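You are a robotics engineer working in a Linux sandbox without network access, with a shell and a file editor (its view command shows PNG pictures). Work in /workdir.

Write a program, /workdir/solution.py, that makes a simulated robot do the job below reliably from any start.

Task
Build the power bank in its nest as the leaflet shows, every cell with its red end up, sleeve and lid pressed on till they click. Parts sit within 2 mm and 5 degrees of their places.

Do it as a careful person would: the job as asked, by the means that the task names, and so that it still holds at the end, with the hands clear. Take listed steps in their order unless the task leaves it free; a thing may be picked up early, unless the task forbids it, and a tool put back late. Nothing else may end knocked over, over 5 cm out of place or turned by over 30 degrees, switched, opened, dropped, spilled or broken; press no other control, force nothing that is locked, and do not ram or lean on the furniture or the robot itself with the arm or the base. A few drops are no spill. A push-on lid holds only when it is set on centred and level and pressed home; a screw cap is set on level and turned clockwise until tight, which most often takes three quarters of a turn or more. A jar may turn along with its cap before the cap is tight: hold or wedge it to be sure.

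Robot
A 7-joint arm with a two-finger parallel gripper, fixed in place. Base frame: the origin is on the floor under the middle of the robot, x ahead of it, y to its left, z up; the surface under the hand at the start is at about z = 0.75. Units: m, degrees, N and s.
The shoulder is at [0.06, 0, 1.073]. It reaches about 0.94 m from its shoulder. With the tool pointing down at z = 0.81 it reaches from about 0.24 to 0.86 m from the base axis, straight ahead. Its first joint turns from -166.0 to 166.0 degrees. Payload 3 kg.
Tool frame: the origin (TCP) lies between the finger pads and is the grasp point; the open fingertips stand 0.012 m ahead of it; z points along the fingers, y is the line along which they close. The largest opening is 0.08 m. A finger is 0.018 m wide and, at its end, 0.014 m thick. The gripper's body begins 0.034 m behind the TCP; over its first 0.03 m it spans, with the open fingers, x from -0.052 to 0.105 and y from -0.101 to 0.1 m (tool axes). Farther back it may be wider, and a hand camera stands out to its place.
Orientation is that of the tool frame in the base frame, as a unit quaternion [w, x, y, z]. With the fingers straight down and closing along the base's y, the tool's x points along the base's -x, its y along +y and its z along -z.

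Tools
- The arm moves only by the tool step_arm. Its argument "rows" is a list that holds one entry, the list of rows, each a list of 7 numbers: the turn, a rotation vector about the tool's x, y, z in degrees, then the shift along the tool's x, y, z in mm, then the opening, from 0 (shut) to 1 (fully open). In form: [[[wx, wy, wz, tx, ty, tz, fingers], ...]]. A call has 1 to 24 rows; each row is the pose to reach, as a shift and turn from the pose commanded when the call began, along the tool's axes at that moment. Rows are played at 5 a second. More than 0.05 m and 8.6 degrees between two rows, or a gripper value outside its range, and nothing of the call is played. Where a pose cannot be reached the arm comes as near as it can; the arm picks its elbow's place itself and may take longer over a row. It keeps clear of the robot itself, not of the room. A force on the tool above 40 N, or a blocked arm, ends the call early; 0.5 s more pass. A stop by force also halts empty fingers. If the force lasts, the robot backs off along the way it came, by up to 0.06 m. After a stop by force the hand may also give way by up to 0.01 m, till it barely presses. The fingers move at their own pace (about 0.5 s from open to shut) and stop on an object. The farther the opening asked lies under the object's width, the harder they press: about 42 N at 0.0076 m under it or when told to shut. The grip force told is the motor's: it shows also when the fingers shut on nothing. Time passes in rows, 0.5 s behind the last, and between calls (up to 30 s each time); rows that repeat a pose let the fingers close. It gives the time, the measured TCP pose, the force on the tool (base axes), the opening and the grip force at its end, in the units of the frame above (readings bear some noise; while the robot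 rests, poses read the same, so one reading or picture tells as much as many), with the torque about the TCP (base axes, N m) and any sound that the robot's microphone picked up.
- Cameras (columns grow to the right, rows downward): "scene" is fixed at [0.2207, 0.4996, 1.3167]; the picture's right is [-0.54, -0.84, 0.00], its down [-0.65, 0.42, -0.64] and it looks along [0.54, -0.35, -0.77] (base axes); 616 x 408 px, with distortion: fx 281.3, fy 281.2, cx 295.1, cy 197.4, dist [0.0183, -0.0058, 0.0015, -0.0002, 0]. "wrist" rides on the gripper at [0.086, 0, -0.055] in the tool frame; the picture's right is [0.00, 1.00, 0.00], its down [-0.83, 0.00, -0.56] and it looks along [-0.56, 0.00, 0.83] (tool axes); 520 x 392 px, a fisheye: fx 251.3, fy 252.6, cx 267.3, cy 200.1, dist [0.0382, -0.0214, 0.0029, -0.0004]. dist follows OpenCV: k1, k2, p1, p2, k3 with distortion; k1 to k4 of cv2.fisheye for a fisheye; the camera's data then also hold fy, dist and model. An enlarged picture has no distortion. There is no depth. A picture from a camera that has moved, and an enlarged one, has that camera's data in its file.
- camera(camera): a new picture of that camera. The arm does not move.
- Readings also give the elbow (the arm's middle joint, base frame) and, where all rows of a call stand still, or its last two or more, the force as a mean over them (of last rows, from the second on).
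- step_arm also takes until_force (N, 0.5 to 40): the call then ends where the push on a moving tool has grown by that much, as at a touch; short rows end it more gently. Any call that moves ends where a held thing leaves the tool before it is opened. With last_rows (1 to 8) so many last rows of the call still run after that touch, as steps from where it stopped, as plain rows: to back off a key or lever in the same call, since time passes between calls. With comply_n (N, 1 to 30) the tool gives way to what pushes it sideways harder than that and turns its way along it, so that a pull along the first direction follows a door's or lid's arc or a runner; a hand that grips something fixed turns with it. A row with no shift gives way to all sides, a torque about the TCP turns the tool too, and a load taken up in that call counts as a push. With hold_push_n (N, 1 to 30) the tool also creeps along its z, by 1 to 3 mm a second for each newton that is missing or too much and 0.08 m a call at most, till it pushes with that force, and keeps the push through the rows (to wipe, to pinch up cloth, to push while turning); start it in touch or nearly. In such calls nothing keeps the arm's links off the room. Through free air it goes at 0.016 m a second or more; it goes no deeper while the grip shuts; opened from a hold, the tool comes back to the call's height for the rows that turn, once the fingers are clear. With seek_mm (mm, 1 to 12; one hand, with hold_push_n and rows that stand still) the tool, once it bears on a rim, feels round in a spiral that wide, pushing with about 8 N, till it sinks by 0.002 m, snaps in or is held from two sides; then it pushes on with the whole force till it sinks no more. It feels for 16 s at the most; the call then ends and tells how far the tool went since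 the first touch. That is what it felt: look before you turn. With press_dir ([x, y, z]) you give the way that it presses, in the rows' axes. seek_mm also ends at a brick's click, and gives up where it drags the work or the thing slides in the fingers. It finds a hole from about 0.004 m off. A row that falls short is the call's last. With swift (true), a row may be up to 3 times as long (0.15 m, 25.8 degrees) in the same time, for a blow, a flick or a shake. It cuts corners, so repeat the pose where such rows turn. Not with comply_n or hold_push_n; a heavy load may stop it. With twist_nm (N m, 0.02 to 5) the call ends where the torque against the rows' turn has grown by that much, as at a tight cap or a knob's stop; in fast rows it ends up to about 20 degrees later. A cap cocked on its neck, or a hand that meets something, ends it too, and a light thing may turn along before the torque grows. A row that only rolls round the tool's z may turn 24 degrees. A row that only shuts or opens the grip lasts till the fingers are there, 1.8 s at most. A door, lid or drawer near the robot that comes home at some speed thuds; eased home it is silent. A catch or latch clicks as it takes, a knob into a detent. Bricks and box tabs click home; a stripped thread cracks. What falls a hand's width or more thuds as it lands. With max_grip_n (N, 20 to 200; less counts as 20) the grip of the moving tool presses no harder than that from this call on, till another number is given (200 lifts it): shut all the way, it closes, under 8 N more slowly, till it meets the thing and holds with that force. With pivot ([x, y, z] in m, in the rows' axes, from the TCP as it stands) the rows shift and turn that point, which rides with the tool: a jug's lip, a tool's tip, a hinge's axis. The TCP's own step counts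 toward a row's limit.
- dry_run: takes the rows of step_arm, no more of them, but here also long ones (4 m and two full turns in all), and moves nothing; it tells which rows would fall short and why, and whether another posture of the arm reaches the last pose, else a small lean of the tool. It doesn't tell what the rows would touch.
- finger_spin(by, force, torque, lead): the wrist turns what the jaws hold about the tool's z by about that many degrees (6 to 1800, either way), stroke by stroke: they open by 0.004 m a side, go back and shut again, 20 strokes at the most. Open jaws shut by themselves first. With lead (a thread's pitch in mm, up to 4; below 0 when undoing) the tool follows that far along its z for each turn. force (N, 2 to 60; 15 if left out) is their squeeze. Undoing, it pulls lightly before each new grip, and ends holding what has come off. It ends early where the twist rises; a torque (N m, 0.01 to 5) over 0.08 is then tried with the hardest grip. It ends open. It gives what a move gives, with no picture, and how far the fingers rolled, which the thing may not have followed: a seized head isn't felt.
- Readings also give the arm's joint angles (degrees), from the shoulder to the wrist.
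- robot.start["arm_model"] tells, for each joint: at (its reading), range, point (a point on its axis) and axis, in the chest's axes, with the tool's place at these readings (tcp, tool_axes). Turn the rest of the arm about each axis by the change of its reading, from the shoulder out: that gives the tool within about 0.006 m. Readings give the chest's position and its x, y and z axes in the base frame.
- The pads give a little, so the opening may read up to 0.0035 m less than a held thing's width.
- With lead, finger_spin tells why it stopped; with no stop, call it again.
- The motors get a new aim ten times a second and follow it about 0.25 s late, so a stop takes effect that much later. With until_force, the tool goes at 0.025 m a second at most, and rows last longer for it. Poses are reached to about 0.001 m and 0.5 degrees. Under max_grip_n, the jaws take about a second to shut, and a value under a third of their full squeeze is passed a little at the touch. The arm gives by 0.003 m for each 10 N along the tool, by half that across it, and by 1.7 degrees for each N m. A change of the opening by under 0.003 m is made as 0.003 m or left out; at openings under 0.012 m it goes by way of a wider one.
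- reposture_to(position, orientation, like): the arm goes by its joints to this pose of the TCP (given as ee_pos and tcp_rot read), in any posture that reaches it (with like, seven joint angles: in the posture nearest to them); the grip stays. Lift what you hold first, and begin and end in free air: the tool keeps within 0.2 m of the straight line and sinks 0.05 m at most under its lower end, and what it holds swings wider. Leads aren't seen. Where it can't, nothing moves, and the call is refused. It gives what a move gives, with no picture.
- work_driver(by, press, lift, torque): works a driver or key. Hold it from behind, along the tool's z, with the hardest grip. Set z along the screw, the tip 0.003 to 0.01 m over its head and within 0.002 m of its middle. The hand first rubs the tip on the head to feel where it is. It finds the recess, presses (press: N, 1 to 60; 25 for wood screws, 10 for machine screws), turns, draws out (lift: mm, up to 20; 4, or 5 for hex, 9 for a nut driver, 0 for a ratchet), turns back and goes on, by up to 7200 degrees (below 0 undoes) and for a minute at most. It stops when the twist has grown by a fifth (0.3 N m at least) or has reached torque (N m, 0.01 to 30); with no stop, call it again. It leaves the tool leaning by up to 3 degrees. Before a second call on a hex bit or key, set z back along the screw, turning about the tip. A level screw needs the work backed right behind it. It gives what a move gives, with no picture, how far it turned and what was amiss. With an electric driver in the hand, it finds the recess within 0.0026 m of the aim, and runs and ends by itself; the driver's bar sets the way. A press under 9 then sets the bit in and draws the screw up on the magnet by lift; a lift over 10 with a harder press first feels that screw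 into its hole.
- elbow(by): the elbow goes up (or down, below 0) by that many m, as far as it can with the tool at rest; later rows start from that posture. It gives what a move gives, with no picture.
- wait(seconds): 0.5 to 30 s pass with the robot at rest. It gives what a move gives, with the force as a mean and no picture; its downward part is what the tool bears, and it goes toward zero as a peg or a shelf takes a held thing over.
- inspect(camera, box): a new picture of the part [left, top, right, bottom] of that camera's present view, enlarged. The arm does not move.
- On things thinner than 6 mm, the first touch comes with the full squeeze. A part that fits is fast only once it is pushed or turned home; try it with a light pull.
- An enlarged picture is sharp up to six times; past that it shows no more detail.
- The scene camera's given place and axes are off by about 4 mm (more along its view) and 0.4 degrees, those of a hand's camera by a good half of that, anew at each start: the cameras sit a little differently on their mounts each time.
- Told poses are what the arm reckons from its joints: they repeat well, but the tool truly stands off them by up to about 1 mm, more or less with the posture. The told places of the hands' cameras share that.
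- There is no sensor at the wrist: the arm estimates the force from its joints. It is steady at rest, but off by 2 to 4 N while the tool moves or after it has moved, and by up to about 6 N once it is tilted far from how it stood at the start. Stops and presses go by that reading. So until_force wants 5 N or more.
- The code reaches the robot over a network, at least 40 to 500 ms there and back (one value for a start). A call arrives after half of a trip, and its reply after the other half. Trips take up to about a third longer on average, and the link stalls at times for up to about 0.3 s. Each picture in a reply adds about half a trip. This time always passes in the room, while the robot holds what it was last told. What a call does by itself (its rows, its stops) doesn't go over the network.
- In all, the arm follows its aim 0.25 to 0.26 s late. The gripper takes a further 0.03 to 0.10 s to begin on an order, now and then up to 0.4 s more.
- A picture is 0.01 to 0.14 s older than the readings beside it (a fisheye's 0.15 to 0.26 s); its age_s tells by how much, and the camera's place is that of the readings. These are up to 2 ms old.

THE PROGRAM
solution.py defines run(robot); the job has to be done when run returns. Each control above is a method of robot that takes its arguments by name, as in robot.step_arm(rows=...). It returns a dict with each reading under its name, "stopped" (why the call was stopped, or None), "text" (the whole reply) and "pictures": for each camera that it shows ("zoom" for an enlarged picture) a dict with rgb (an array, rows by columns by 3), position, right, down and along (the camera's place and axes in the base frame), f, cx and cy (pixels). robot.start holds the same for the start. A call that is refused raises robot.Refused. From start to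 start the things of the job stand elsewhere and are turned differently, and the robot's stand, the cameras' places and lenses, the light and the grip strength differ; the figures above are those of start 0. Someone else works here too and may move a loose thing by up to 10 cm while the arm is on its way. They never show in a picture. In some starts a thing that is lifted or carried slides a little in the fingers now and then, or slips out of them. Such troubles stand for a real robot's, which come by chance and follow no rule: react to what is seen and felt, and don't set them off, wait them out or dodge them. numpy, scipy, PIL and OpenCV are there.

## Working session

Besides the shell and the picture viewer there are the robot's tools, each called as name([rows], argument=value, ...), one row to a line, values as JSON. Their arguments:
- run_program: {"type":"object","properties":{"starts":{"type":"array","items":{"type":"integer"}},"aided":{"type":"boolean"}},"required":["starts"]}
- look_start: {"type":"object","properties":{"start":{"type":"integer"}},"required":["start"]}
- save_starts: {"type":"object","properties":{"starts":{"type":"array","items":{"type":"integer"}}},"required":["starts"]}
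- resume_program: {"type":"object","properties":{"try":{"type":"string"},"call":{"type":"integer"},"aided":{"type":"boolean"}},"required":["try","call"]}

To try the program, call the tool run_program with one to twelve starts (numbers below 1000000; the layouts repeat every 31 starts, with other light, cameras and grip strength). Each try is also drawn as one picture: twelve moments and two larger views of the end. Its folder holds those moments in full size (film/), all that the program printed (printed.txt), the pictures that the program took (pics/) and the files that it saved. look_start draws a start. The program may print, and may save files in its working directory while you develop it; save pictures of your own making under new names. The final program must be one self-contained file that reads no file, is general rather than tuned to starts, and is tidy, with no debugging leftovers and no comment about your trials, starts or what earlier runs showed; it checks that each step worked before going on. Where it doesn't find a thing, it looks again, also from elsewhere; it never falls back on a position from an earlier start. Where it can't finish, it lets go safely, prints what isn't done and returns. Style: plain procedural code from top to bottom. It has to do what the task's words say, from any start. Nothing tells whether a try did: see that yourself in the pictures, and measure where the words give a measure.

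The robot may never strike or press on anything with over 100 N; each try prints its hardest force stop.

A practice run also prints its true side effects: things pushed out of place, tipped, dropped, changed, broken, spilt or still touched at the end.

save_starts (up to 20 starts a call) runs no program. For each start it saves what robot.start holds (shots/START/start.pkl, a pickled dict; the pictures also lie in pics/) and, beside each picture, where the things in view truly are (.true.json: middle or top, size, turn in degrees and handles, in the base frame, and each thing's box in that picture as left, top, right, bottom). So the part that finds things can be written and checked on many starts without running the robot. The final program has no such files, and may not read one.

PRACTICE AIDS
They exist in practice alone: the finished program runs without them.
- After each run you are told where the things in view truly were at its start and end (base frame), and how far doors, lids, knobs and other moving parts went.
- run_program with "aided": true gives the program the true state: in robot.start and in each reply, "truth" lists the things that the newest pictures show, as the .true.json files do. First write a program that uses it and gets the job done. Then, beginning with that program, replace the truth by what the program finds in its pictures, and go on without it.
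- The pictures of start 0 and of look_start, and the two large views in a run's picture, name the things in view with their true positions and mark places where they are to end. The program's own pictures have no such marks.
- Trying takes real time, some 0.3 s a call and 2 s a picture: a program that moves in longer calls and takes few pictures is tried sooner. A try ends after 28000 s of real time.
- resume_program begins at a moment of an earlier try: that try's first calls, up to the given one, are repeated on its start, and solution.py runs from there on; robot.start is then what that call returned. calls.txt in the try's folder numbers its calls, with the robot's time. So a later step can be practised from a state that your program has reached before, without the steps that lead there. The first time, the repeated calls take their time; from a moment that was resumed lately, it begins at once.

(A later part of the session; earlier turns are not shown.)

```bash
cd /workdir && cat src/50_look.py src/55_find.py src/60_plan.py
```

```text
# ---------------------------------------------------------------- looking with the wrist camera

def camera_now(job):
    """The wrist camera as it stands now, without a picture."""
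    return SimpleNamespace(**{**vars(job.lens), "pose": job.tool @ job.mount @ job.correction})


def look(job, points=None):
    """Takes a picture, enlarged round some points if they are given."""
    take_reading(job, job.robot.wait(seconds=0.5))
    check_hold(job)
    if points is None:
        reply = job.robot.camera(camera="wrist")
    else:
        pixels = project(camera_now(job), points)
        size = np.array(job.lens.image.shape[1::-1])
        half = np.maximum((pixels.max(0) - pixels.min(0)) / 2 + 6, 45)
        middle = np.clip((pixels.max(0) + pixels.min(0)) / 2, 30, size - 30)
        box = np.r_[np.maximum(middle - half, 0), np.minimum(middle + half, size)]
        reply = job.robot.inspect(camera="wrist", box=[int(v) for v in box])
    picture = reply["pictures"]["wrist" if points is None else "zoom"]
    job.picture_truth = reply.get("truth")  # DEV
    view = view_of(picture, job.correction)
    job.mounts.append(vector_of(inverse(job.mount) @ inverse(job.tool) @ view.told))
    view.tool = view.told @ inverse(job.mount)
    view.boxes = hand_boxes(view.tool, job.opening)
    keep_view(job, picture, view)  # DEV
    return view


def corners_of(name, pose, margin=6 * MM):
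    signs = np.array([[a, b, c] for a in (-1, 1) for b in (-1, 1) for c in (-1, 1)])
    return apply(pose, np.concatenate([middle + signs * (half + margin) for middle, half in BODIES[name]]))


def viewpoint(job, point, bearing, lean, away):
    """The tool's pose that has a point in the middle of the picture. The fingers lean toward the bearing."""
    tool = turn("z", bearing) @ turn("y", -lean) @ DOWN
    return shift(*(point - apply(tool @ job.mount, [0, 0, away]))) @ tool


def go_if_able(job, target):
    """Takes the tool to a pose if there is room for the hand and the arm reaches it. Tells whether it did."""
    if not hand_fits(job, target, job.opening, obstacles(job), 12 * MM) or not len(postures(job, [target])[0]):
        return False
    travel(job, target)
    return True


def go_to_look(job, point, bearing, lean, away):
    return go_if_able(job, viewpoint(job, point, bearing, lean, away))


def solve_camera(job, views, spread, height, doubt):
    """Fits the nest in each picture, and then both its pose and how the camera sits on the hand.
    The bench's height is known to within the doubt."""
    sightings = []
    for view in views:
        view.pose = view.told @ job.correction
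        pose, support = fit_part([view], "nest", job.nest, spread, loose=np.array([2, 2, 2, 2, 2, 1]))
        note("nest", pose, support, job.nest)  # DEV
        if support > 0.6:
            sightings.append((view, project(view, corners_of("nest", pose, 0)), support**2))
    if len(sightings) < 3:
        raise Trouble("the nest was not seen well enough")

    def misfit(x):
        nest = shift(*x[6:9]) @ job.nest @ turn("z", x[9])
        misses = [x[:3] / (6 * MM), x[3:6] / 0.012, [(nest[2, 3] - height) / doubt]]
        for view, pixels, weight in sightings:
            view.pose = view.told @ step_of(x[:6])
            misses.append((project(view, corners_of("nest", nest, 0)) - pixels).ravel() * weight / np.sqrt(len(pixels)))
        return np.concatenate(misses)

    x = least_squares(misfit, np.zeros(10), x_scale="jac").x
    job.correction, job.nest = step_of(x[:6]), shift(*x[6:9]) @ job.nest @ turn("z", x[9])
    print("calib", x[:3] * 1e3, np.degrees(x[3:6]), job.nest[:3, 3], np.std(misfit(x)[7:]) * 8)  # DEV


def calibrate(job):
    """Looks at the nest from several sides and feels its height, to learn how the camera sits on the hand."""
    bearing = heading(job.nest[:3, 3] - job.shoulder)
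    viewpoints = (0, 0, 0.24), (-65, 0, 0.17), (10, -25, 0.17), (90, 0, 0.17), (170, 0, 0.17), (110, 25, 0.18)
    views = [look(job, corners_of("nest", job.nest, 9 * MM)) for turned, lean, away in viewpoints
             if go_to_look(job, apply(job.nest, [0, 0, 10 * MM]), bearing + turned, lean, away)]
    solve_camera(job, views, [8, 8, 8, 0, 0, 3], job.nest[2, 3], 0.5 * MM)
    height = touch_rim(job, bearing)
    for spread in ([3, 3, 3, 0, 0, 1], [1.5, 1.5, 1.5, 0, 0, 0.5]):
        solve_camera(job, views, spread, height, 0.05 * MM)
    job.mount = job.mount @ step_of(np.mean(job.mounts, 0))
    for part in job.loose:
        part.pose = raised(part.pose, job.nest[2, 3] - job.bench[2, 3])
    job.bench = job.nest @ turn("z", -90)


def touch_rim(job, bearing):
    """Sets the fingertips lightly on the foot's rim and gives the height of the bench."""
    over = min((job.nest @ turn("z", flip) @ shift(z=RIM + 12 * MM) @ DOWN for flip in (0, 180)),
               key=lambda pose: abs((heading(-pose[:3, 0]) - bearing - 45 + 180) % 360 - 180))
    job.fingers = 38 * MM
    travel(job, raised(over, 30 * MM), [over])
    move(job, raised(over, 7 * MM), 10 * MM)
    if not move(job, raised(over, -9 * MM), 0.8 * MM, guard=6):
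        raise Trouble("the foot's rim was not felt")
    height = job.tool[2, 3] - 12 * MM - RIM
    move(job, raised(over, 40 * MM), 15 * MM)
    return height


# ---------------------------------------------------------------- finding things

ON_ITS_FACE = turn("z", 90) @ turn("x", 90)
ON_ITS_SIDE = ON_ITS_FACE @ turn("z", 90)
# The ways a part may rest: its attitude, the height of what it rests on, and the length, width
# and height of the face that it then shows from above, in mm.
RESTS = {"plate": [(np.eye(4), 11, 69, 47, 1.5), (np.eye(4), 0, 69, 47, 1.5)],
         "spacer": [(np.eye(4), 0, 69, 47, 20)],
         "cell": [(ON_ITS_FACE, 3.8, 65, 18.4, 9.2), (ON_ITS_FACE, 0, 65, 18.4, 9.2)],
         "cap": [(np.eye(4), 0, 69, 47, 12)],
         "board": [(np.eye(4), 0, 56, 36, 1.2)],
         "sleeve": [(ON_ITS_FACE, 0, 72, 73, 53), (np.eye(4), 0, 75, 53, 72), (ON_ITS_SIDE, 0, 72, 51, 75)],
         "lid": [(np.eye(4), 0, 75, 53, 11)]}


def resting_pose(name, attitude):
    """The pose of a part that rests in this attitude on the origin."""
    points = apply(attitude, points_of(name))
    low, high = points.min(0), points.max(0)
    return shift(*-(low + high)[:2] / 2, -(low[2] if name != "cell" else -CELL_RADIUS)) @ attitude


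def laid_flat(view, frame, xs, ys):
    """The picture's colours on a grid in the frame's plane, and where they show."""
    points = apply(frame, np.stack([*np.meshgrid(xs, ys), np.zeros((len(ys), len(xs)))], -1))
    pixels = project(view, points)
    blocked = hidden(points.reshape(-1, 3), view.pose[:3, 3], view.boxes, 3 * MM).reshape(len(ys), len(xs))
    return colours_at(view, pixels), in_picture(view, pixels) & ~blocked


def tint(name, colours, white):
    """How much colours look like those of a part, from 0 to 1; glare makes them pale."""
    red, green, blue = np.moveaxis(np.log((colours + 8) / (white + 8)), -1, 0)
    dark = -(red + green + blue) / 3
    if name == "plate":
        likeness = np.minimum(green - red, green - blue + 0.08) / 0.12
    elif name == "cap":
        likeness = np.minimum(red - green + np.minimum(blue - green, 0), red - blue) / 0.22
    elif name == "cell":
        likeness = np.minimum(red - green + 0.05, blue - green) / 0.2
    elif name == "spacer":
        likeness = np.minimum((dark - 0.2) / 0.5, 2 - np.abs(blue - red) / 0.2)
    elif name == "sleeve":
        likeness = np.minimum(2 - (np.abs(red - green) + np.abs(blue - green)) / 0.12, (1.4 - dark) / 0.5)
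    else:
        likeness = np.minimum(np.minimum(blue - green, blue - red) / 0.1, (dark + 0.1) / 0.2)
    return np.clip(likeness, 0, 1).astype(np.float32)


def stencil(rectangles, angle, grid):
    """A filter that averages over some rectangles (x, y, length, width), turned by an angle."""
    reach = int(max(np.hypot(abs(x) + length / 2, abs(y) + width / 2) for x, y, length, width in rectangles) / grid) + 2
    line = np.arange(-reach, reach + 1) * grid
    spots = np.stack(np.meshgrid(line, line), -1) @ turn("z", angle)[:2, :2]
    cover = sum(np.prod(np.clip((np.array([length, width]) / 2 - np.abs(spots - [x, y])) / grid + 0.5, 0, 1), -1)
                for x, y, length, width in rectangles)
    return (cover / cover.sum()).astype(np.float32)


def averaged(image, rectangles, angle, grid):
    return cv2.filter2D(image, -1, stencil(rectangles, angle, grid), borderType=cv2.BORDER_CONSTANT)


def bench_in(job, views):
    """Where the row of cells puts the bench frame, and how clearly the row shows."""
    grid, level = 4 * MM, job.bench[2, 3]
    xs, ys = np.arange(-0.6, 1.1, grid), np.arange(-1.0, 1.0, grid)
    purple, seen = 0, 1e-3
    for view in views:
        colours, shown = laid_flat(view, shift(z=level + 15 * MM), xs, ys)
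        white = np.median(view.image[view.image.min(2) >= np.percentile(view.image.min(2), 70)], 0)
        purple, seen = purple + shown * tint("cell", colours, white), seen + shown.astype(np.float32)
    middle = np.mean(RACK_SLOTS, 0)
    cells = [(0, y - middle[1], 45 * MM, 14 * MM) for _, y in RACK_SLOTS]
    gaps = [(0, RACK_PITCH * i, 45 * MM, 8 * MM) for i in range(-3, 4)]
    best = (0.0, job.bench)
    for angle in range(0, 180, 3):
        score = averaged(purple / seen, cells, angle, grid) - averaged(purple / seen, gaps, angle, grid)
        row, column = np.unravel_index(score.argmax(), score.shape)
        if score[row, column] > best[0]:
            rack = shift(xs[column], ys[row], level) @ turn("z", angle)
            facing = 0 if rack[:3, 0] @ (rack[:3, 3] - job.shoulder) > 0 else 180
            best = score[row, column], rack @ turn("z", facing) @ shift(*-middle)
    return best


def rectangles_in(job, views, name, face, area, count):
    """The likeliest places on the bench of a level face (length, width, height) with a part's colour."""
    grid, (length, width, height) = 2 * MM, face
    xs, ys = (np.arange(low - 0.05, high + 0.05, grid) for low, high in area)
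    slopes, colour, seen = [], 0, 1e-3
    for view in views:
        colours, shown = laid_flat(view, job.bench @ shift(z=height), xs, ys)
        soft = cv2.GaussianBlur(np.sqrt(colours + 8), (0, 0), 0.8)
        gx, gy = (cv2.Sobel(soft, -1, *order, scale=1 / 8) for order in ((1, 0), (0, 1)))
        slopes.append([np.sum(a * b, -1) * shown for a, b in ((gx, gx), (gx, gy), (gy, gy))])
        colour, seen = np.maximum(colour, shown * tint(name, colours, view.white)), seen + shown.astype(np.float32)

    def edges_across(angle):
        c, s = np.cos(np.radians(angle)), np.sin(np.radians(angle))
        total = 0
        for xx, xy, yy in slopes:
            across = c * c * xx + 2 * c * s * xy + s * s * yy
            strength = np.sqrt(np.maximum(0, 3 * across - 2 * (xx + yy)))
            total = total + strength / (strength + 0.25)
        return (total / np.maximum(seen, 1)).astype(np.float32)

    angles, scores = np.arange(0, 180, 6), []
    edges = [edges_across(angle) for angle in angles]
    for i, angle in enumerate(angles):
        ends = averaged(edges[i], [(side * length / 2, 0, 3 * MM, 0.9 * width) for side in (-1, 1)], angle, grid)
        sides = averaged(edges[i - 15], [(0, side * width / 2, 0.9 * length, 3 * MM) for side in (-1, 1)], angle, grid)
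        inside = averaged(colour, [(0, 0, length - 6 * MM, width - 6 * MM)], angle, grid)
        scores.append(np.sqrt(np.maximum(ends * sides, 0)) * (0.3 + inside))
    score, which = np.max(scores, 0)[25:-25, 25:-25], np.argmax(scores, 0)[25:-25, 25:-25]
    x, y = np.meshgrid(xs[25:-25], ys[25:-25])
    if name != "nest":
        score[(np.abs(x) < 0.04) & (np.abs(y) < 0.05)] = 0
    found = []
    while len(found) < count and score.max() > 0.08:
        at = np.unravel_index(score.argmax(), score.shape)
        found.append(job.bench @ shift(x[at], y[at]) @ turn("z", angles[which[at]]))
        score[np.hypot(x - x[at], y - y[at]) < 0.4 * width + 5 * MM] = 0
    return found


def colour_match(views, name, pose):
    """How much the top of a part has its colour, in the picture where it shows best."""
    points = apply(pose, points_of(name))
    middle = apply(pose, BODIES[name][0][0])
    points = middle + (points[points[:, 2] >= middle[2]] - middle) * [0.8, 0.8, 1]
    matches = [0.0]
    for view in views:
        pixels = project(view, points)
        shown = in_picture(view, pixels) & ~hidden(points, view.pose[:3, 3], view.boxes)
        if shown.mean() > 0.5:
            matches.append(tint(name, colours_at(view, pixels)[shown], view.white).mean())
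    return max(matches)


def weighed(views, name, pose, spread):
    """Fits a part in each picture by itself. Gives the part with the mean of the better fits and a score."""
    fits = [fit_part([view], name, pose, spread) for view in views
            if in_picture(view, project(view, pose[:3, 3])) and not hidden(pose[None, :3, 3], view.pose[:3, 3], view.boxes)[0]]
    fits = sorted(fits, key=lambda fit: -fit[1])[:2] or [(pose, 0.0)]
    good = [vector_of(inverse(pose) @ fitted) for fitted, support in fits if support >= fits[0][1] - 0.1]
    part = part_of(name, pose @ step_of(np.mean(good, 0)))
    part.score = np.mean([support for _, support in fits]) * min(1, 0.45 + colour_match(views, name, part.pose))
    return part


def red_end_up(views, pose):
    """The pose of a cell, end for end if need be, so that its z points to the red end."""
    redness = 0
    for view in views:
        points = apply(pose, [[0, 0, z * MM] for z in (2, 4, 6, 59, 61, 63)])
        points = points + CELL_RADIUS * unit(np.cross(pose[:3, 2], np.cross(view.pose[:3, 3] - points, pose[:3, 2])))
        pixels = project(view, points)
        if in_picture(view, pixels).all() and not hidden(points, view.pose[:3, 3], view.boxes).any():
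            red, _, blue = np.log(colours_at(view, pixels) + 8).T
            redness += (red - blue) @ [-1, -1, -1, 1, 1, 1]
    return pose if redness > 0 else pose @ shift(z=CELL_LENGTH) @ turn("y", 180)


def floor_under(job, name, place):
    """The height of what a part would rest on at a place: the cells' rack, the plate's rest or the bench."""
    spot = apply(inverse(job.bench), place[:3, 3])[:2]
    if name == "cell" and np.all(np.abs(spot - np.mean(RACK_SLOTS, 0)) < [0.04, 0.1]):
        return RACK_HEIGHT
    return REST_HEIGHT if name == "plate" and np.linalg.norm(spot - PLATE_REST) < 0.03 else 0


def parts_in(job, views, names):
    """Finds the loose parts of these names in pictures of the bench."""
    candidates = []
    for name in set(names):
        for attitude, base, length, width, height in RESTS[name]:
            face, count = np.array([length, width, base + height]) * MM, names.count(name) + 2
            for place in rectangles_in(job, views, name, face, ((-0.22, 0.19), (-0.39, 0.44)), count):
                for way in (0, 90) if abs(length - width) < 5 else (0,):
                    pose = place @ turn("z", way) @ shift(z=base * MM) @ resting_pose(name, attitude)
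< truncated lines 291-384 >
...ind_nest(job):
    """Finds the bench by its row of cells and then the nest on it. Gives pictures of the bench."""
    for attempt, views in enumerate(look_round(job)):
        clearness, bench = bench_in(job, views)
        print("bench", round(clearness, 2), bench[:2, 3], round(heading(bench[:3, 0])))  # DEV
        if clearness < 0.3:
            continue
        job.bench, job.nest = bench, bench @ turn("z", 90)
        views = overview(job, attempt)
        places = rectangles_in(job, views, "nest", np.array([75, 53, 17]) * MM, ((-0.05, 0.05), (-0.05, 0.05)), 3)
        nests = [weighed(views, "nest", place, [4, 4, 1, 0, 0, 4]) for place in places]
        nest = max(nests, key=lambda nest: nest.score, default=None)
        if nest and nest.score > 0.45:
            flip = 0 if nest.pose[:3, 0] @ job.nest[:3, 0] > 0 else 180
            job.nest = shift(*nest.pose[:2, 3], bench[2, 3]) @ turn("z", heading(nest.pose[:3, 0]) + flip)
            job.bench = job.nest @ turn("z", -90)
            note("nest", job.nest, nest.score)  # DEV
            return views
    raise Trouble("the nest was not found")


def survey(job, views):
    """Takes stock of the loose parts. Those that lie as before stay as they were known, and so do those
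    that don't show and aren't needed yet."""
    names = STEPS[len(job.built):]
    parts, strangers = parts_in(job, views, names), []
    print("survey", [(p.name, round(p.score, 2)) for p in parts])  # DEV
    for part in parts:
        old = next((old for old in job.loose if old.name == part.name
                    and np.linalg.norm(middle_of(old) - middle_of(part)) < 7 * MM), None)
        part.moves = old.moves if old else 0
        if part.name == "sleeve" and old:
            part.pose = shift(*middle_of(part) - middle_of(old)) @ old.pose
        elif part.name == "sleeve" and abs(part.pose[2, 1]) > 0.9:
            strangers.append(part)
    found = [part.name for part in parts]
    job.loose = parts + [old for old in job.loose if old.name not in found and old.name != names[0]]
    for part in strangers:
        study_sleeve(job, part)
    compare(job)  # DEV


# ---------------------------------------------------------------- choosing grasps and places

RACK_PITCH = 34 * MM
RACK_SLOTS = [(-0.14, 0.04 + RACK_PITCH * i) for i in range(6)]
RACK_HEIGHT = 3.8 * MM
PLATE_REST, REST_HEIGHT = (-0.025, 0.165), 11 * MM
FIXTURES = [
    (shift(0.2, 0, -0.05), np.array([0.43, 1.0, 0.05])),                            # the bench
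    (shift(-0.14, 0.125, 0.002), np.array([0.04, 0.105, 0.002])),                   # the cell rack
    (shift(*PLATE_REST, 0.0015), np.array([0.03, 0.03, 0.0015])),                   # the plate's rest
    (shift(*PLATE_REST, 0.005), np.array([0.017, 0.027, 0.005])),
    (shift(0.19) @ turn("y", 35) @ shift(0.1, 0, 0.16), np.array([0.1, 1.0, 0.18])),  # the leaflets
    (shift(0, -0.6, 0.04), np.array([0.2, 0.205, 0.04])),                           # other work, right and left
    (shift(0, 0.6, 0.021), np.array([0.2, 0.215, 0.021])),
]
# What the fingers close on, in mm: its length, width and top, and how far down they take it to seat
# it and to shift it about.
HANDLES = {"plate": (69, 47, 1.5, 3.6, 3.6), "spacer": (69, 47, 20, 9.5, 14), "cap": (69, 47, 12, 9, 10.3),
           "board": (42, 14, 16.6, 9.5, 12.5), "sleeve": (75, 53, 72, 15, 15), "lid": (75, 53, 11, 5.3, 9.3)}


def obstacles(job, without=()):
    boxes = [(job.bench @ pose, half) for pose, half in FIXTURES] + boxes_of("nest", job.nest)
    for part in job.built + job.loose:
        if not any(part is other for other in without):
            boxes += boxes_of(part.name, part.pose)
    return boxes


def hand_fits(job, tool, opening, boxes, room=0.7 * MM):
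    return (gap_to(apply(tool, finger_points(opening)), boxes).min() > room
            and gap_to(apply(tool, PALM_POINTS), boxes).min() > room + 5 * MM)


def is_upright(pose):
    return pose[2, 2] > 0.9


def grasp_of(pose, width, cost):
    return SimpleNamespace(pose=pose, width=width, cost=cost, opening=min(width + 9 * MM, FULL_OPENING))


def grasps_from_above(length, width, tips, leans, offsets, cost=0.0):
    """Grasps across the width of a level frame, with the fingers' lowest point at a given height."""
    grasps = []
    for flip in (0, 180):
        for lean in leans:
            angle = np.radians(abs(lean))
            height = tips + (7.5 * np.cos(angle) + 4.5 * np.sin(angle) + 4.5) * MM
            for offset in np.array(offsets) * (length / 2 - 10 * MM):
                pose = turn("z", flip) @ shift(offset, 0, height) @ turn("y", -lean) @ DOWN
                grasps.append(grasp_of(pose, width, cost + abs(lean) / 8 + abs(offset) / (10 * MM)))
    return grasps


def turned(grasps, frame):
    return [SimpleNamespace(**{**vars(grasp), "pose": frame @ grasp.pose}) for grasp in grasps]


def upright_grasps(name, seating):
    length, width, top, seat_depth, shift_depth = np.array(HANDLES[name]) * MM
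    tips = top - (seat_depth if seating else shift_depth)
    leans, offsets = ((0, -10, 10), (0, 0.4, -0.4)) if seating else ((0, -15, 15, -25, -33, -42), (0, 0.5, 1, -0.6))
    grasps = grasps_from_above(length, width, tips, leans, offsets)
    if not (seating and name == "sleeve"):
        grasps += turned(grasps_from_above(width, length, tips, leans, offsets, 2.5), turn("z", 90))
    return grasps


def lying_grasps(name):
    """Grasps from above on a cell or the sleeve that lies with its y, or the sleeve's x, up."""
    level = pose_of(rotation=[[0, 1, 0], [0, 0, 1], [1, 0, 0]])
    if name == "cell":
        across = grasps_from_above(CELL_LENGTH, 2 * CELL_RADIUS, -5 * MM, (0, -15, 15, -30), (0, 0.6, -0.6), 1)
        by_the_ends = grasps_from_above(26 * MM, CELL_LENGTH, -6 * MM, (0, -15, 15, -30), (0, 1, -1))
        return turned(across + turned(by_the_ends, turn("z", 90)), shift(z=CELL_LENGTH / 2) @ level)
    grasps = []
    for roll, width, height in ((0, 75, 53), (180, 75, 53), (90, 53, 75), (-90, 53, 75)):
        flat = grasps_from_above(72 * MM, width * MM, (height / 2 - 20) * MM, (0, -15, 15, -30), (0, 0.6, -0.6))
        grasps += turned(flat, turn("z", roll) @ shift(z=36 * MM) @ level)
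    return grasps


def upending_grasps(name):
    """Grasps on the top end with the hand at 45 degrees, so that it leans as much with the part
    lying as with the part standing."""
    leaning = turn("z", -90) @ turn("y", -45) @ DOWN
    if name == "cell":
        return [grasp_of(shift(0, 6.2 * MM, CELL_LENGTH + 1.5 * MM) @ leaning, 2 * CELL_RADIUS, 0)]
    return [grasp_of(turn("z", roll) @ shift(0, (height / 2 - 11) * MM, 64 * MM) @ leaning, width * MM, 0)
            for roll, width, height in ((0, 75, 53), (180, 75, 53), (90, 53, 75), (-90, 53, 75))]


def seating_grasps(name):
    return upending_grasps(name) if name == "cell" else upright_grasps(name, True)


def backed(tool, by):
    return tool @ shift(z=-by)


def withdrawn(tool):
    return raised(backed(tool, 20 * MM), 30 * MM)


def pick_cost(job, pose, grasp, boxes):
    tool = pose @ grasp.pose
    if tool[2, 2] > -0.6 or abs(tool[2, 1]) > 0.3 or not within_reach(job, tool):
        return np.inf
    if not all(hand_fits(job, backed(tool, by), grasp.opening, boxes) for by in (0, 20 * MM, 60 * MM)):
        return np.inf
    costs = postures(job, [backed(tool, 65 * MM), tool, raised(tool, 30 * MM)])[1]
    return grasp.cost + costs.min(initial=np.inf)


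def place_cost(job, pose, grasp, boxes):
    tool = pose @ grasp.pose
    if not within_reach(job, tool) or not hand_fits(job, tool, grasp.width + 4 * MM, boxes, 0.3 * MM):
        return np.inf
    return postures(job, [raised(tool, 70 * MM), tool, withdrawn(tool)])[1].min(initial=np.inf)


def cheapest(options, cost_of, enough=8):
    """The cheapest of (lower bound, option) pairs, found without costing them all; None if none will do."""
    best, best_cost, found = None, np.inf, 0
    for bound, option in sorted(options, key=lambda pair: pair[0]):
        if bound >= best_cost or found >= enough:
            break
        cost = cost_of(option)
        found += np.isfinite(cost)
        if cost < best_cost:
            best, best_cost = option, cost
    return best, best_cost


def best_move(job, part, grasps, places, without=(), then=None):
    """The grasp and the place, out of (cost, pose) pairs, that suit each other and the arm best.
    then(pose) adds what the next step would cost from a place."""
    boxes = obstacles(job, [part, *without])
    chosen, later = {}, {}

    def cost_of_place(index, grasp):
        bound, pose = places[index]
        cost = bound + place_cost(job, pose, grasp, boxes)
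        if then and np.isfinite(cost):
            if index not in later:
                later[index] = then(pose)
            cost += later[index]
        return cost

    def cost_of_grasp(grasp):
        cost = pick_cost(job, part.pose, grasp, boxes)
        if not np.isfinite(cost):
            return cost
        options = [(bound, index) for index, (bound, _) in enumerate(places)]
        chosen[id(grasp)], more = cheapest(options, lambda index: cost_of_place(index, grasp), 24 if not then else 6)
        return cost + more

    grasp, cost = cheapest([(grasp.cost, grasp) for grasp in grasps], cost_of_grasp, 4)
    return grasp and SimpleNamespace(part=part, grasp=grasp, place=places[chosen[id(grasp)]][1], cost=cost, seats=False)


def next_pick_cost(job, part, grasps, without):
    """What taking the part with one of these grasps would cost, as a function of where it is put."""
    boxes = obstacles(job, [part, *without])
    return lambda pose: cheapest([(g.cost, g) for g in grasps], lambda g: pick_cost(job, pose, g, boxes), 2)[1]


def free_places(job, part, attitude, bearings, radius, away_from=None):
    """Poses on the bare bench, with their costs: the roomier, the nearer to where the part is and the nearer
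    to a radius from the shoulder, the cheaper. The attitude is turned to these bearings from the shoulder's line."""
    points = apply(attitude, points_of(part.name))
    attitude = shift(*-points.mean(0)[:2], -points[:, 2].min()) @ attitude
    spots = apply(job.bench, [[x, y, 0] for x in np.arange(-0.16, 0.13, 0.02) for y in np.arange(-0.3, 0.31, 0.02)])
    boxes = obstacles(job, [part])[1:]
    room = gap_to(spots + 5 * MM * UP, boxes)
    costs = (np.maximum(0, np.abs(np.linalg.norm((spots - job.shoulder)[:, :2], axis=1) - radius) - 0.05) / 0.04
             + np.maximum(0, 0.08 - room) / 0.02 + np.linalg.norm(spots - middle_of(part), axis=1) / 0.15
             + np.maximum(0, 0.16 - np.linalg.norm(spots - job.nest[:3, 3], axis=1)) / 0.03)
    if away_from:
        room[np.linalg.norm(spots - middle_of(away_from), axis=1) < 0.17] = 0
    places, taken = [], []
    for i in np.argsort(costs):
        if room[i] > 0.045 and len(taken) < 14 and all(np.linalg.norm(spots[i] - spot) > 0.035 for spot in taken):
            taken.append(spots[i])
            for bearing, cost in bearings:
                pose = shift(*spots[i]) @ turn("z", heading(spots[i] - job.shoulder) + bearing) @ attitude
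                if gap_to(apply(pose, points_of(part.name)), boxes).min() > 10 * MM:
                    places.append((costs[i] + cost, pose))
    return places


def free_slots(job, cell):
    """The empty slots of the rack, as poses of a cell that lies there either way round
    with its red end standing out of the row."""
    places = []
    for x, y in RACK_SLOTS:
        middle = job.bench @ shift(x, y, RACK_HEIGHT + CELL_RADIUS)
        cost = np.linalg.norm(middle_of(cell) - middle[:3, 3]) / 0.1
        for way in (90, -90):
            for out in (16, 20):
                pose = middle @ turn("z", way) @ turn("x", 90) @ shift(z=out * MM - CELL_LENGTH / 2)
                if gap_to(apply(pose, points_of("cell")), loose_boxes(job, cell)).min(initial=1) > 5 * MM:
                    places.append((cost + out / 20, pose))
    return places


def loose_boxes(job, without=None):
    return [box for part in job.loose if part is not without for box in boxes_of(part.name, part.pose)]


def attitude_of(pose):
    """How a part rests, with its heading taken out: that of its x when upright, else that of its z."""
    return turn("z", -heading(pose[:3, 0] if is_upright(pose) else pose[:3, 2])) @ pose_of(rotation=pose[:3, :3])


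def handier_move(job, part, without=(), away_from=None):
    """A move that brings a part nearer to being seated: turned round, stood up or fetched nearer."""
    name = part.name
    seatable = next_pick_cost(job, part, seating_grasps(name), without)
    if name == "cell":
        grasps = upending_grasps(name) if abs(part.pose[2, 2]) > 0.5 else lying_grasps(name)
        return best_move(job, part, grasps, free_slots(job, part), without, seatable)
    standing = free_places(job, part, np.eye(4), [(bearing, 0) for bearing in range(0, 360, 30)], 0.63, away_from)
    if name != "sleeve" or is_upright(part.pose):
        return best_move(job, part, upright_grasps(name, False), standing, without, seatable)
    move = best_move(job, part, upending_grasps(name), standing, without, seatable)
    if move and (move.cost < 14 or part.moves):
        return move
    toward_robot = [(180 + off, abs(abs(off) - 30) / 30) for off in (-50, -30, 0, 30, 50)]
    lying = free_places(job, part, attitude_of(part.pose), toward_robot, 0.70, away_from)
    upendable = next_pick_cost(job, part, upending_grasps(name), without)
    return best_move(job, part, lying_grasps(name), lying, without, upendable) or move


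def plan_for(job, part, seats, without=()):
    """The next move on the way from where a part is to its seat; its field seats tells if it is the last."""
    direct = best_move(job, part, seating_grasps(part.name), seats, without)
    if direct and (direct.cost < 12 or part.moves):
        detour = None
    else:
        detour = handier_move(job, part, without)
    if direct and not detour:
        direct.seats = True
    return detour or direct


def next_move(job, name, seats):
    """The next move toward seating a part of this name; if need be, that of another part which is in the way."""
    parts = sorted((part for part in job.loose if part.name == name),
                   key=lambda part: (-part.moves, apply(inverse(job.bench), middle_of(part))[1]))
    if not parts:
        raise Trouble(f"no {name} is to be seen")
    for part in parts:
        move = plan_for(job, part, seats)
        if move:
            return move
    part = parts[0]
    for other in sorted(job.loose, key=lambda other: np.linalg.norm(middle_of(other) - middle_of(part))):
        near = np.linalg.norm(middle_of(other) - middle_of(part)) < 0.17
        if other.name != name and near and plan_for(job, part, seats, [other]):
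            move = handier_move(job, other, away_from=part)
            if move:
                return move
    raise Trouble(f"there is no way to take the {name}")
```

```bash
cd /workdir && sed -n 172,285p src/55_find.py
```

```text
def parts_in(job, views, names):
    """Finds the loose parts of these names in pictures of the bench."""
    candidates = []
    for name in set(names):
        for attitude, base, length, width, height in RESTS[name]:
            face, count = np.array([length, width, base + height]) * MM, names.count(name) + 2
            for place in rectangles_in(job, views, name, face, ((-0.22, 0.19), (-0.39, 0.44)), count):
                for way in (0, 90) if abs(length - width) < 5 else (0,):
                    pose = place @ turn("z", way) @ shift(z=base * MM) @ resting_pose(name, attitude)
                    if abs(floor_under(job, name, place) - base * MM) < MM:
                        candidates.append(weighed(views, name, pose, [3.5, 3.5, 0, 0, 0, 4]))
    parts = []
    for part in sorted(candidates, key=lambda part: -part.score):
        wanted = names.count(part.name) > sum(other.name == part.name for other in parts)
        taken = [box for other in parts for box in boxes_of(other.name, other.pose)]
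        core = (apply(part.pose, points_of(part.name)) - middle_of(part)) * 0.7 + middle_of(part)
        if wanted and part.score > 0.45 and gap_to(core, taken).min() > 0:
            if part.name == "cell":
                part.pose = red_end_up(views, part.pose)
            parts.append(part)
    job.candidates = candidates  # DEV
    return parts


def with_white(job, view):
    """Notes the colour of the bare bench in a view."""
    colours, shown = laid_flat(view, job.bench, np.arange(-0.2, 0.18, 0.01), np.arange(-0.25, 0.25, 0.01))
    view.white = np.median(colours[shown], 0) if shown.any() else np.full(3, 180, np.float32)
    return view


def lettering_lean(view, pose):
    """Above 0 if the two lines of lettering on a lying sleeve stand upright along its z, the shorter over
    the longer; below 0 if they stand on their heads; 0 if they can't be read."""
    side = 1 if pose[2, 1] > 0 else -1
    face = pose @ shift(0, side * 26.5 * MM, 36 * MM) @ turn("x", 90)
    colours, shown = laid_flat(view, face, np.arange(-31, 31, 0.25) * MM, np.arange(-16, 16, 0.25) * MM)
    grey = cv2.GaussianBlur(colours.mean(-1), (0, 0), 1)
    ink = 1 - grey / ndimage.grey_closing(grey, 15)
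    ink = ink > max(0.04, 0.35 * np.percentile(ink, 98))
    lower, upper = (np.nonzero(half)[1] for half in np.split(ink, 2))
    if not shown.all() or min(len(lower), len(upper)) < 400 or ink[:16].sum() + ink[-16:].sum() > 0.1 * ink.sum():
        return 0
    longer = np.ptp(np.percentile(lower, [2, 98])) / np.ptp(np.percentile(upper, [2, 98])) - 1
    print("lettering", round(longer, 2), len(lower), len(upper))  # DEV
    return longer if 0.07 < abs(longer) < 0.35 else 0


def study_sleeve(job, part):
    """Looks closely at a sleeve that lies on its face, to tell its open ends from its sides
    and its top from its bottom."""
    middle = middle_of(part)
    outward = heading(middle - job.shoulder)
    ways = [shift(*middle) @ turn("z", way) @ shift(*-middle) @ part.pose for way in (0, 90)]
    diagonals = heading(part.pose[:3, 2]) + np.array([45, 135, 225, 315])
    supports = np.zeros(2)
    for bearing in sorted(diagonals, key=lambda bearing: abs((bearing - outward - 20 + 180) % 360 - 180))[:3]:
        if not go_to_look(job, middle, bearing, 5, 0.25):
            continue
        view = look(job, corners_of("sleeve", part.pose, 10 * MM))
        view = seen_past(view, in_the_way(job, view, part))
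        fits = [fit_part([view], "sleeve", pose, [4, 4, 0, 0, 0, 4]) for pose in ways]
        supports += [support for _, support in fits]
        note("sleeve?", fits[0][0], fits[0][1]); note("sleeve?", fits[1][0], fits[1][1])  # DEV
        part.pose = fits[supports.argmax()][0]
        for pose, _ in fits:
            lean = lettering_lean(view, pose)
            if lean:
                part.pose = pose if lean > 0 else pose @ shift(z=72 * MM) @ turn("y", 180)
                return


def overview(job, attempt):
    """Pictures of the whole bench from three sides; from a little elsewhere at each attempt."""
    set_fingers(job, FULL_OPENING)
    stack = [(job.nest @ shift(z=part.pose[2, 3] - job.nest[2, 3] + 10 * MM), np.array([36, 25, 45]) * MM)
             for part in job.built[-1:]]
    views, swerve = [], (0, 25, -25)[attempt % 3]
    for y, bearing, away in ((-0.1, -75, 0.36), (0.02, 15, 0.4), (0.15, 85, 0.36)):
        point = apply(job.bench, [-0.02, y, 0])
        if go_to_look(job, point, heading(job.bench[:3, 0]) + bearing + swerve, -10, away):
            views.append(with_white(job, seen_past(look(job), stack)))
    if not views:
        raise Trouble("the arm can't get to where it would see the bench")
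    return views


def look_round(job):
    """Gives pictures of the surroundings, more of them each time."""
    pictures = job.robot.start["pictures"]
    fixed, first = view_of(pictures["scene"]), view_of(pictures["wrist"])
    first.boxes = hand_boxes(first.told @ inverse(job.mount), FULL_OPENING)
    yield [fixed, first]
    yield [first]
    yield [fixed]
    for bearing in (0, 50, -50, 100):
        goal = shift(*job.shoulder[:2], job.bench[2, 3] + 0.33) @ turn("z", bearing) @ shift(0.5) @ DOWN
        for joints in postures(job, [goal])[0][:1]:
            swing(job, goal, joints)
            yield [look(job)]


def find_nest(job):
    """Finds the bench by its row of cells and then the nest on it. Gives pictures of the bench."""
    for attempt, views in enumerate(look_round(job)):
        clearness, bench = bench_in(job, views)
        print("bench", round(clearness, 2), bench[:2, 3], round(heading(bench[:3, 0])))  # DEV
        if clearness < 0.3:
            continue
        job.bench, job.nest = bench, bench @ turn("z", 90)
        views = overview(job, attempt)
        places = rectangles_in(job, views, "nest", np.array([75, 53, 17]) * MM, ((-0.05, 0.05), (-0.05, 0.05)), 3)
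        nests = [weighed(views, "nest", place, [4, 4, 1, 0, 0, 4]) for place in places]
```

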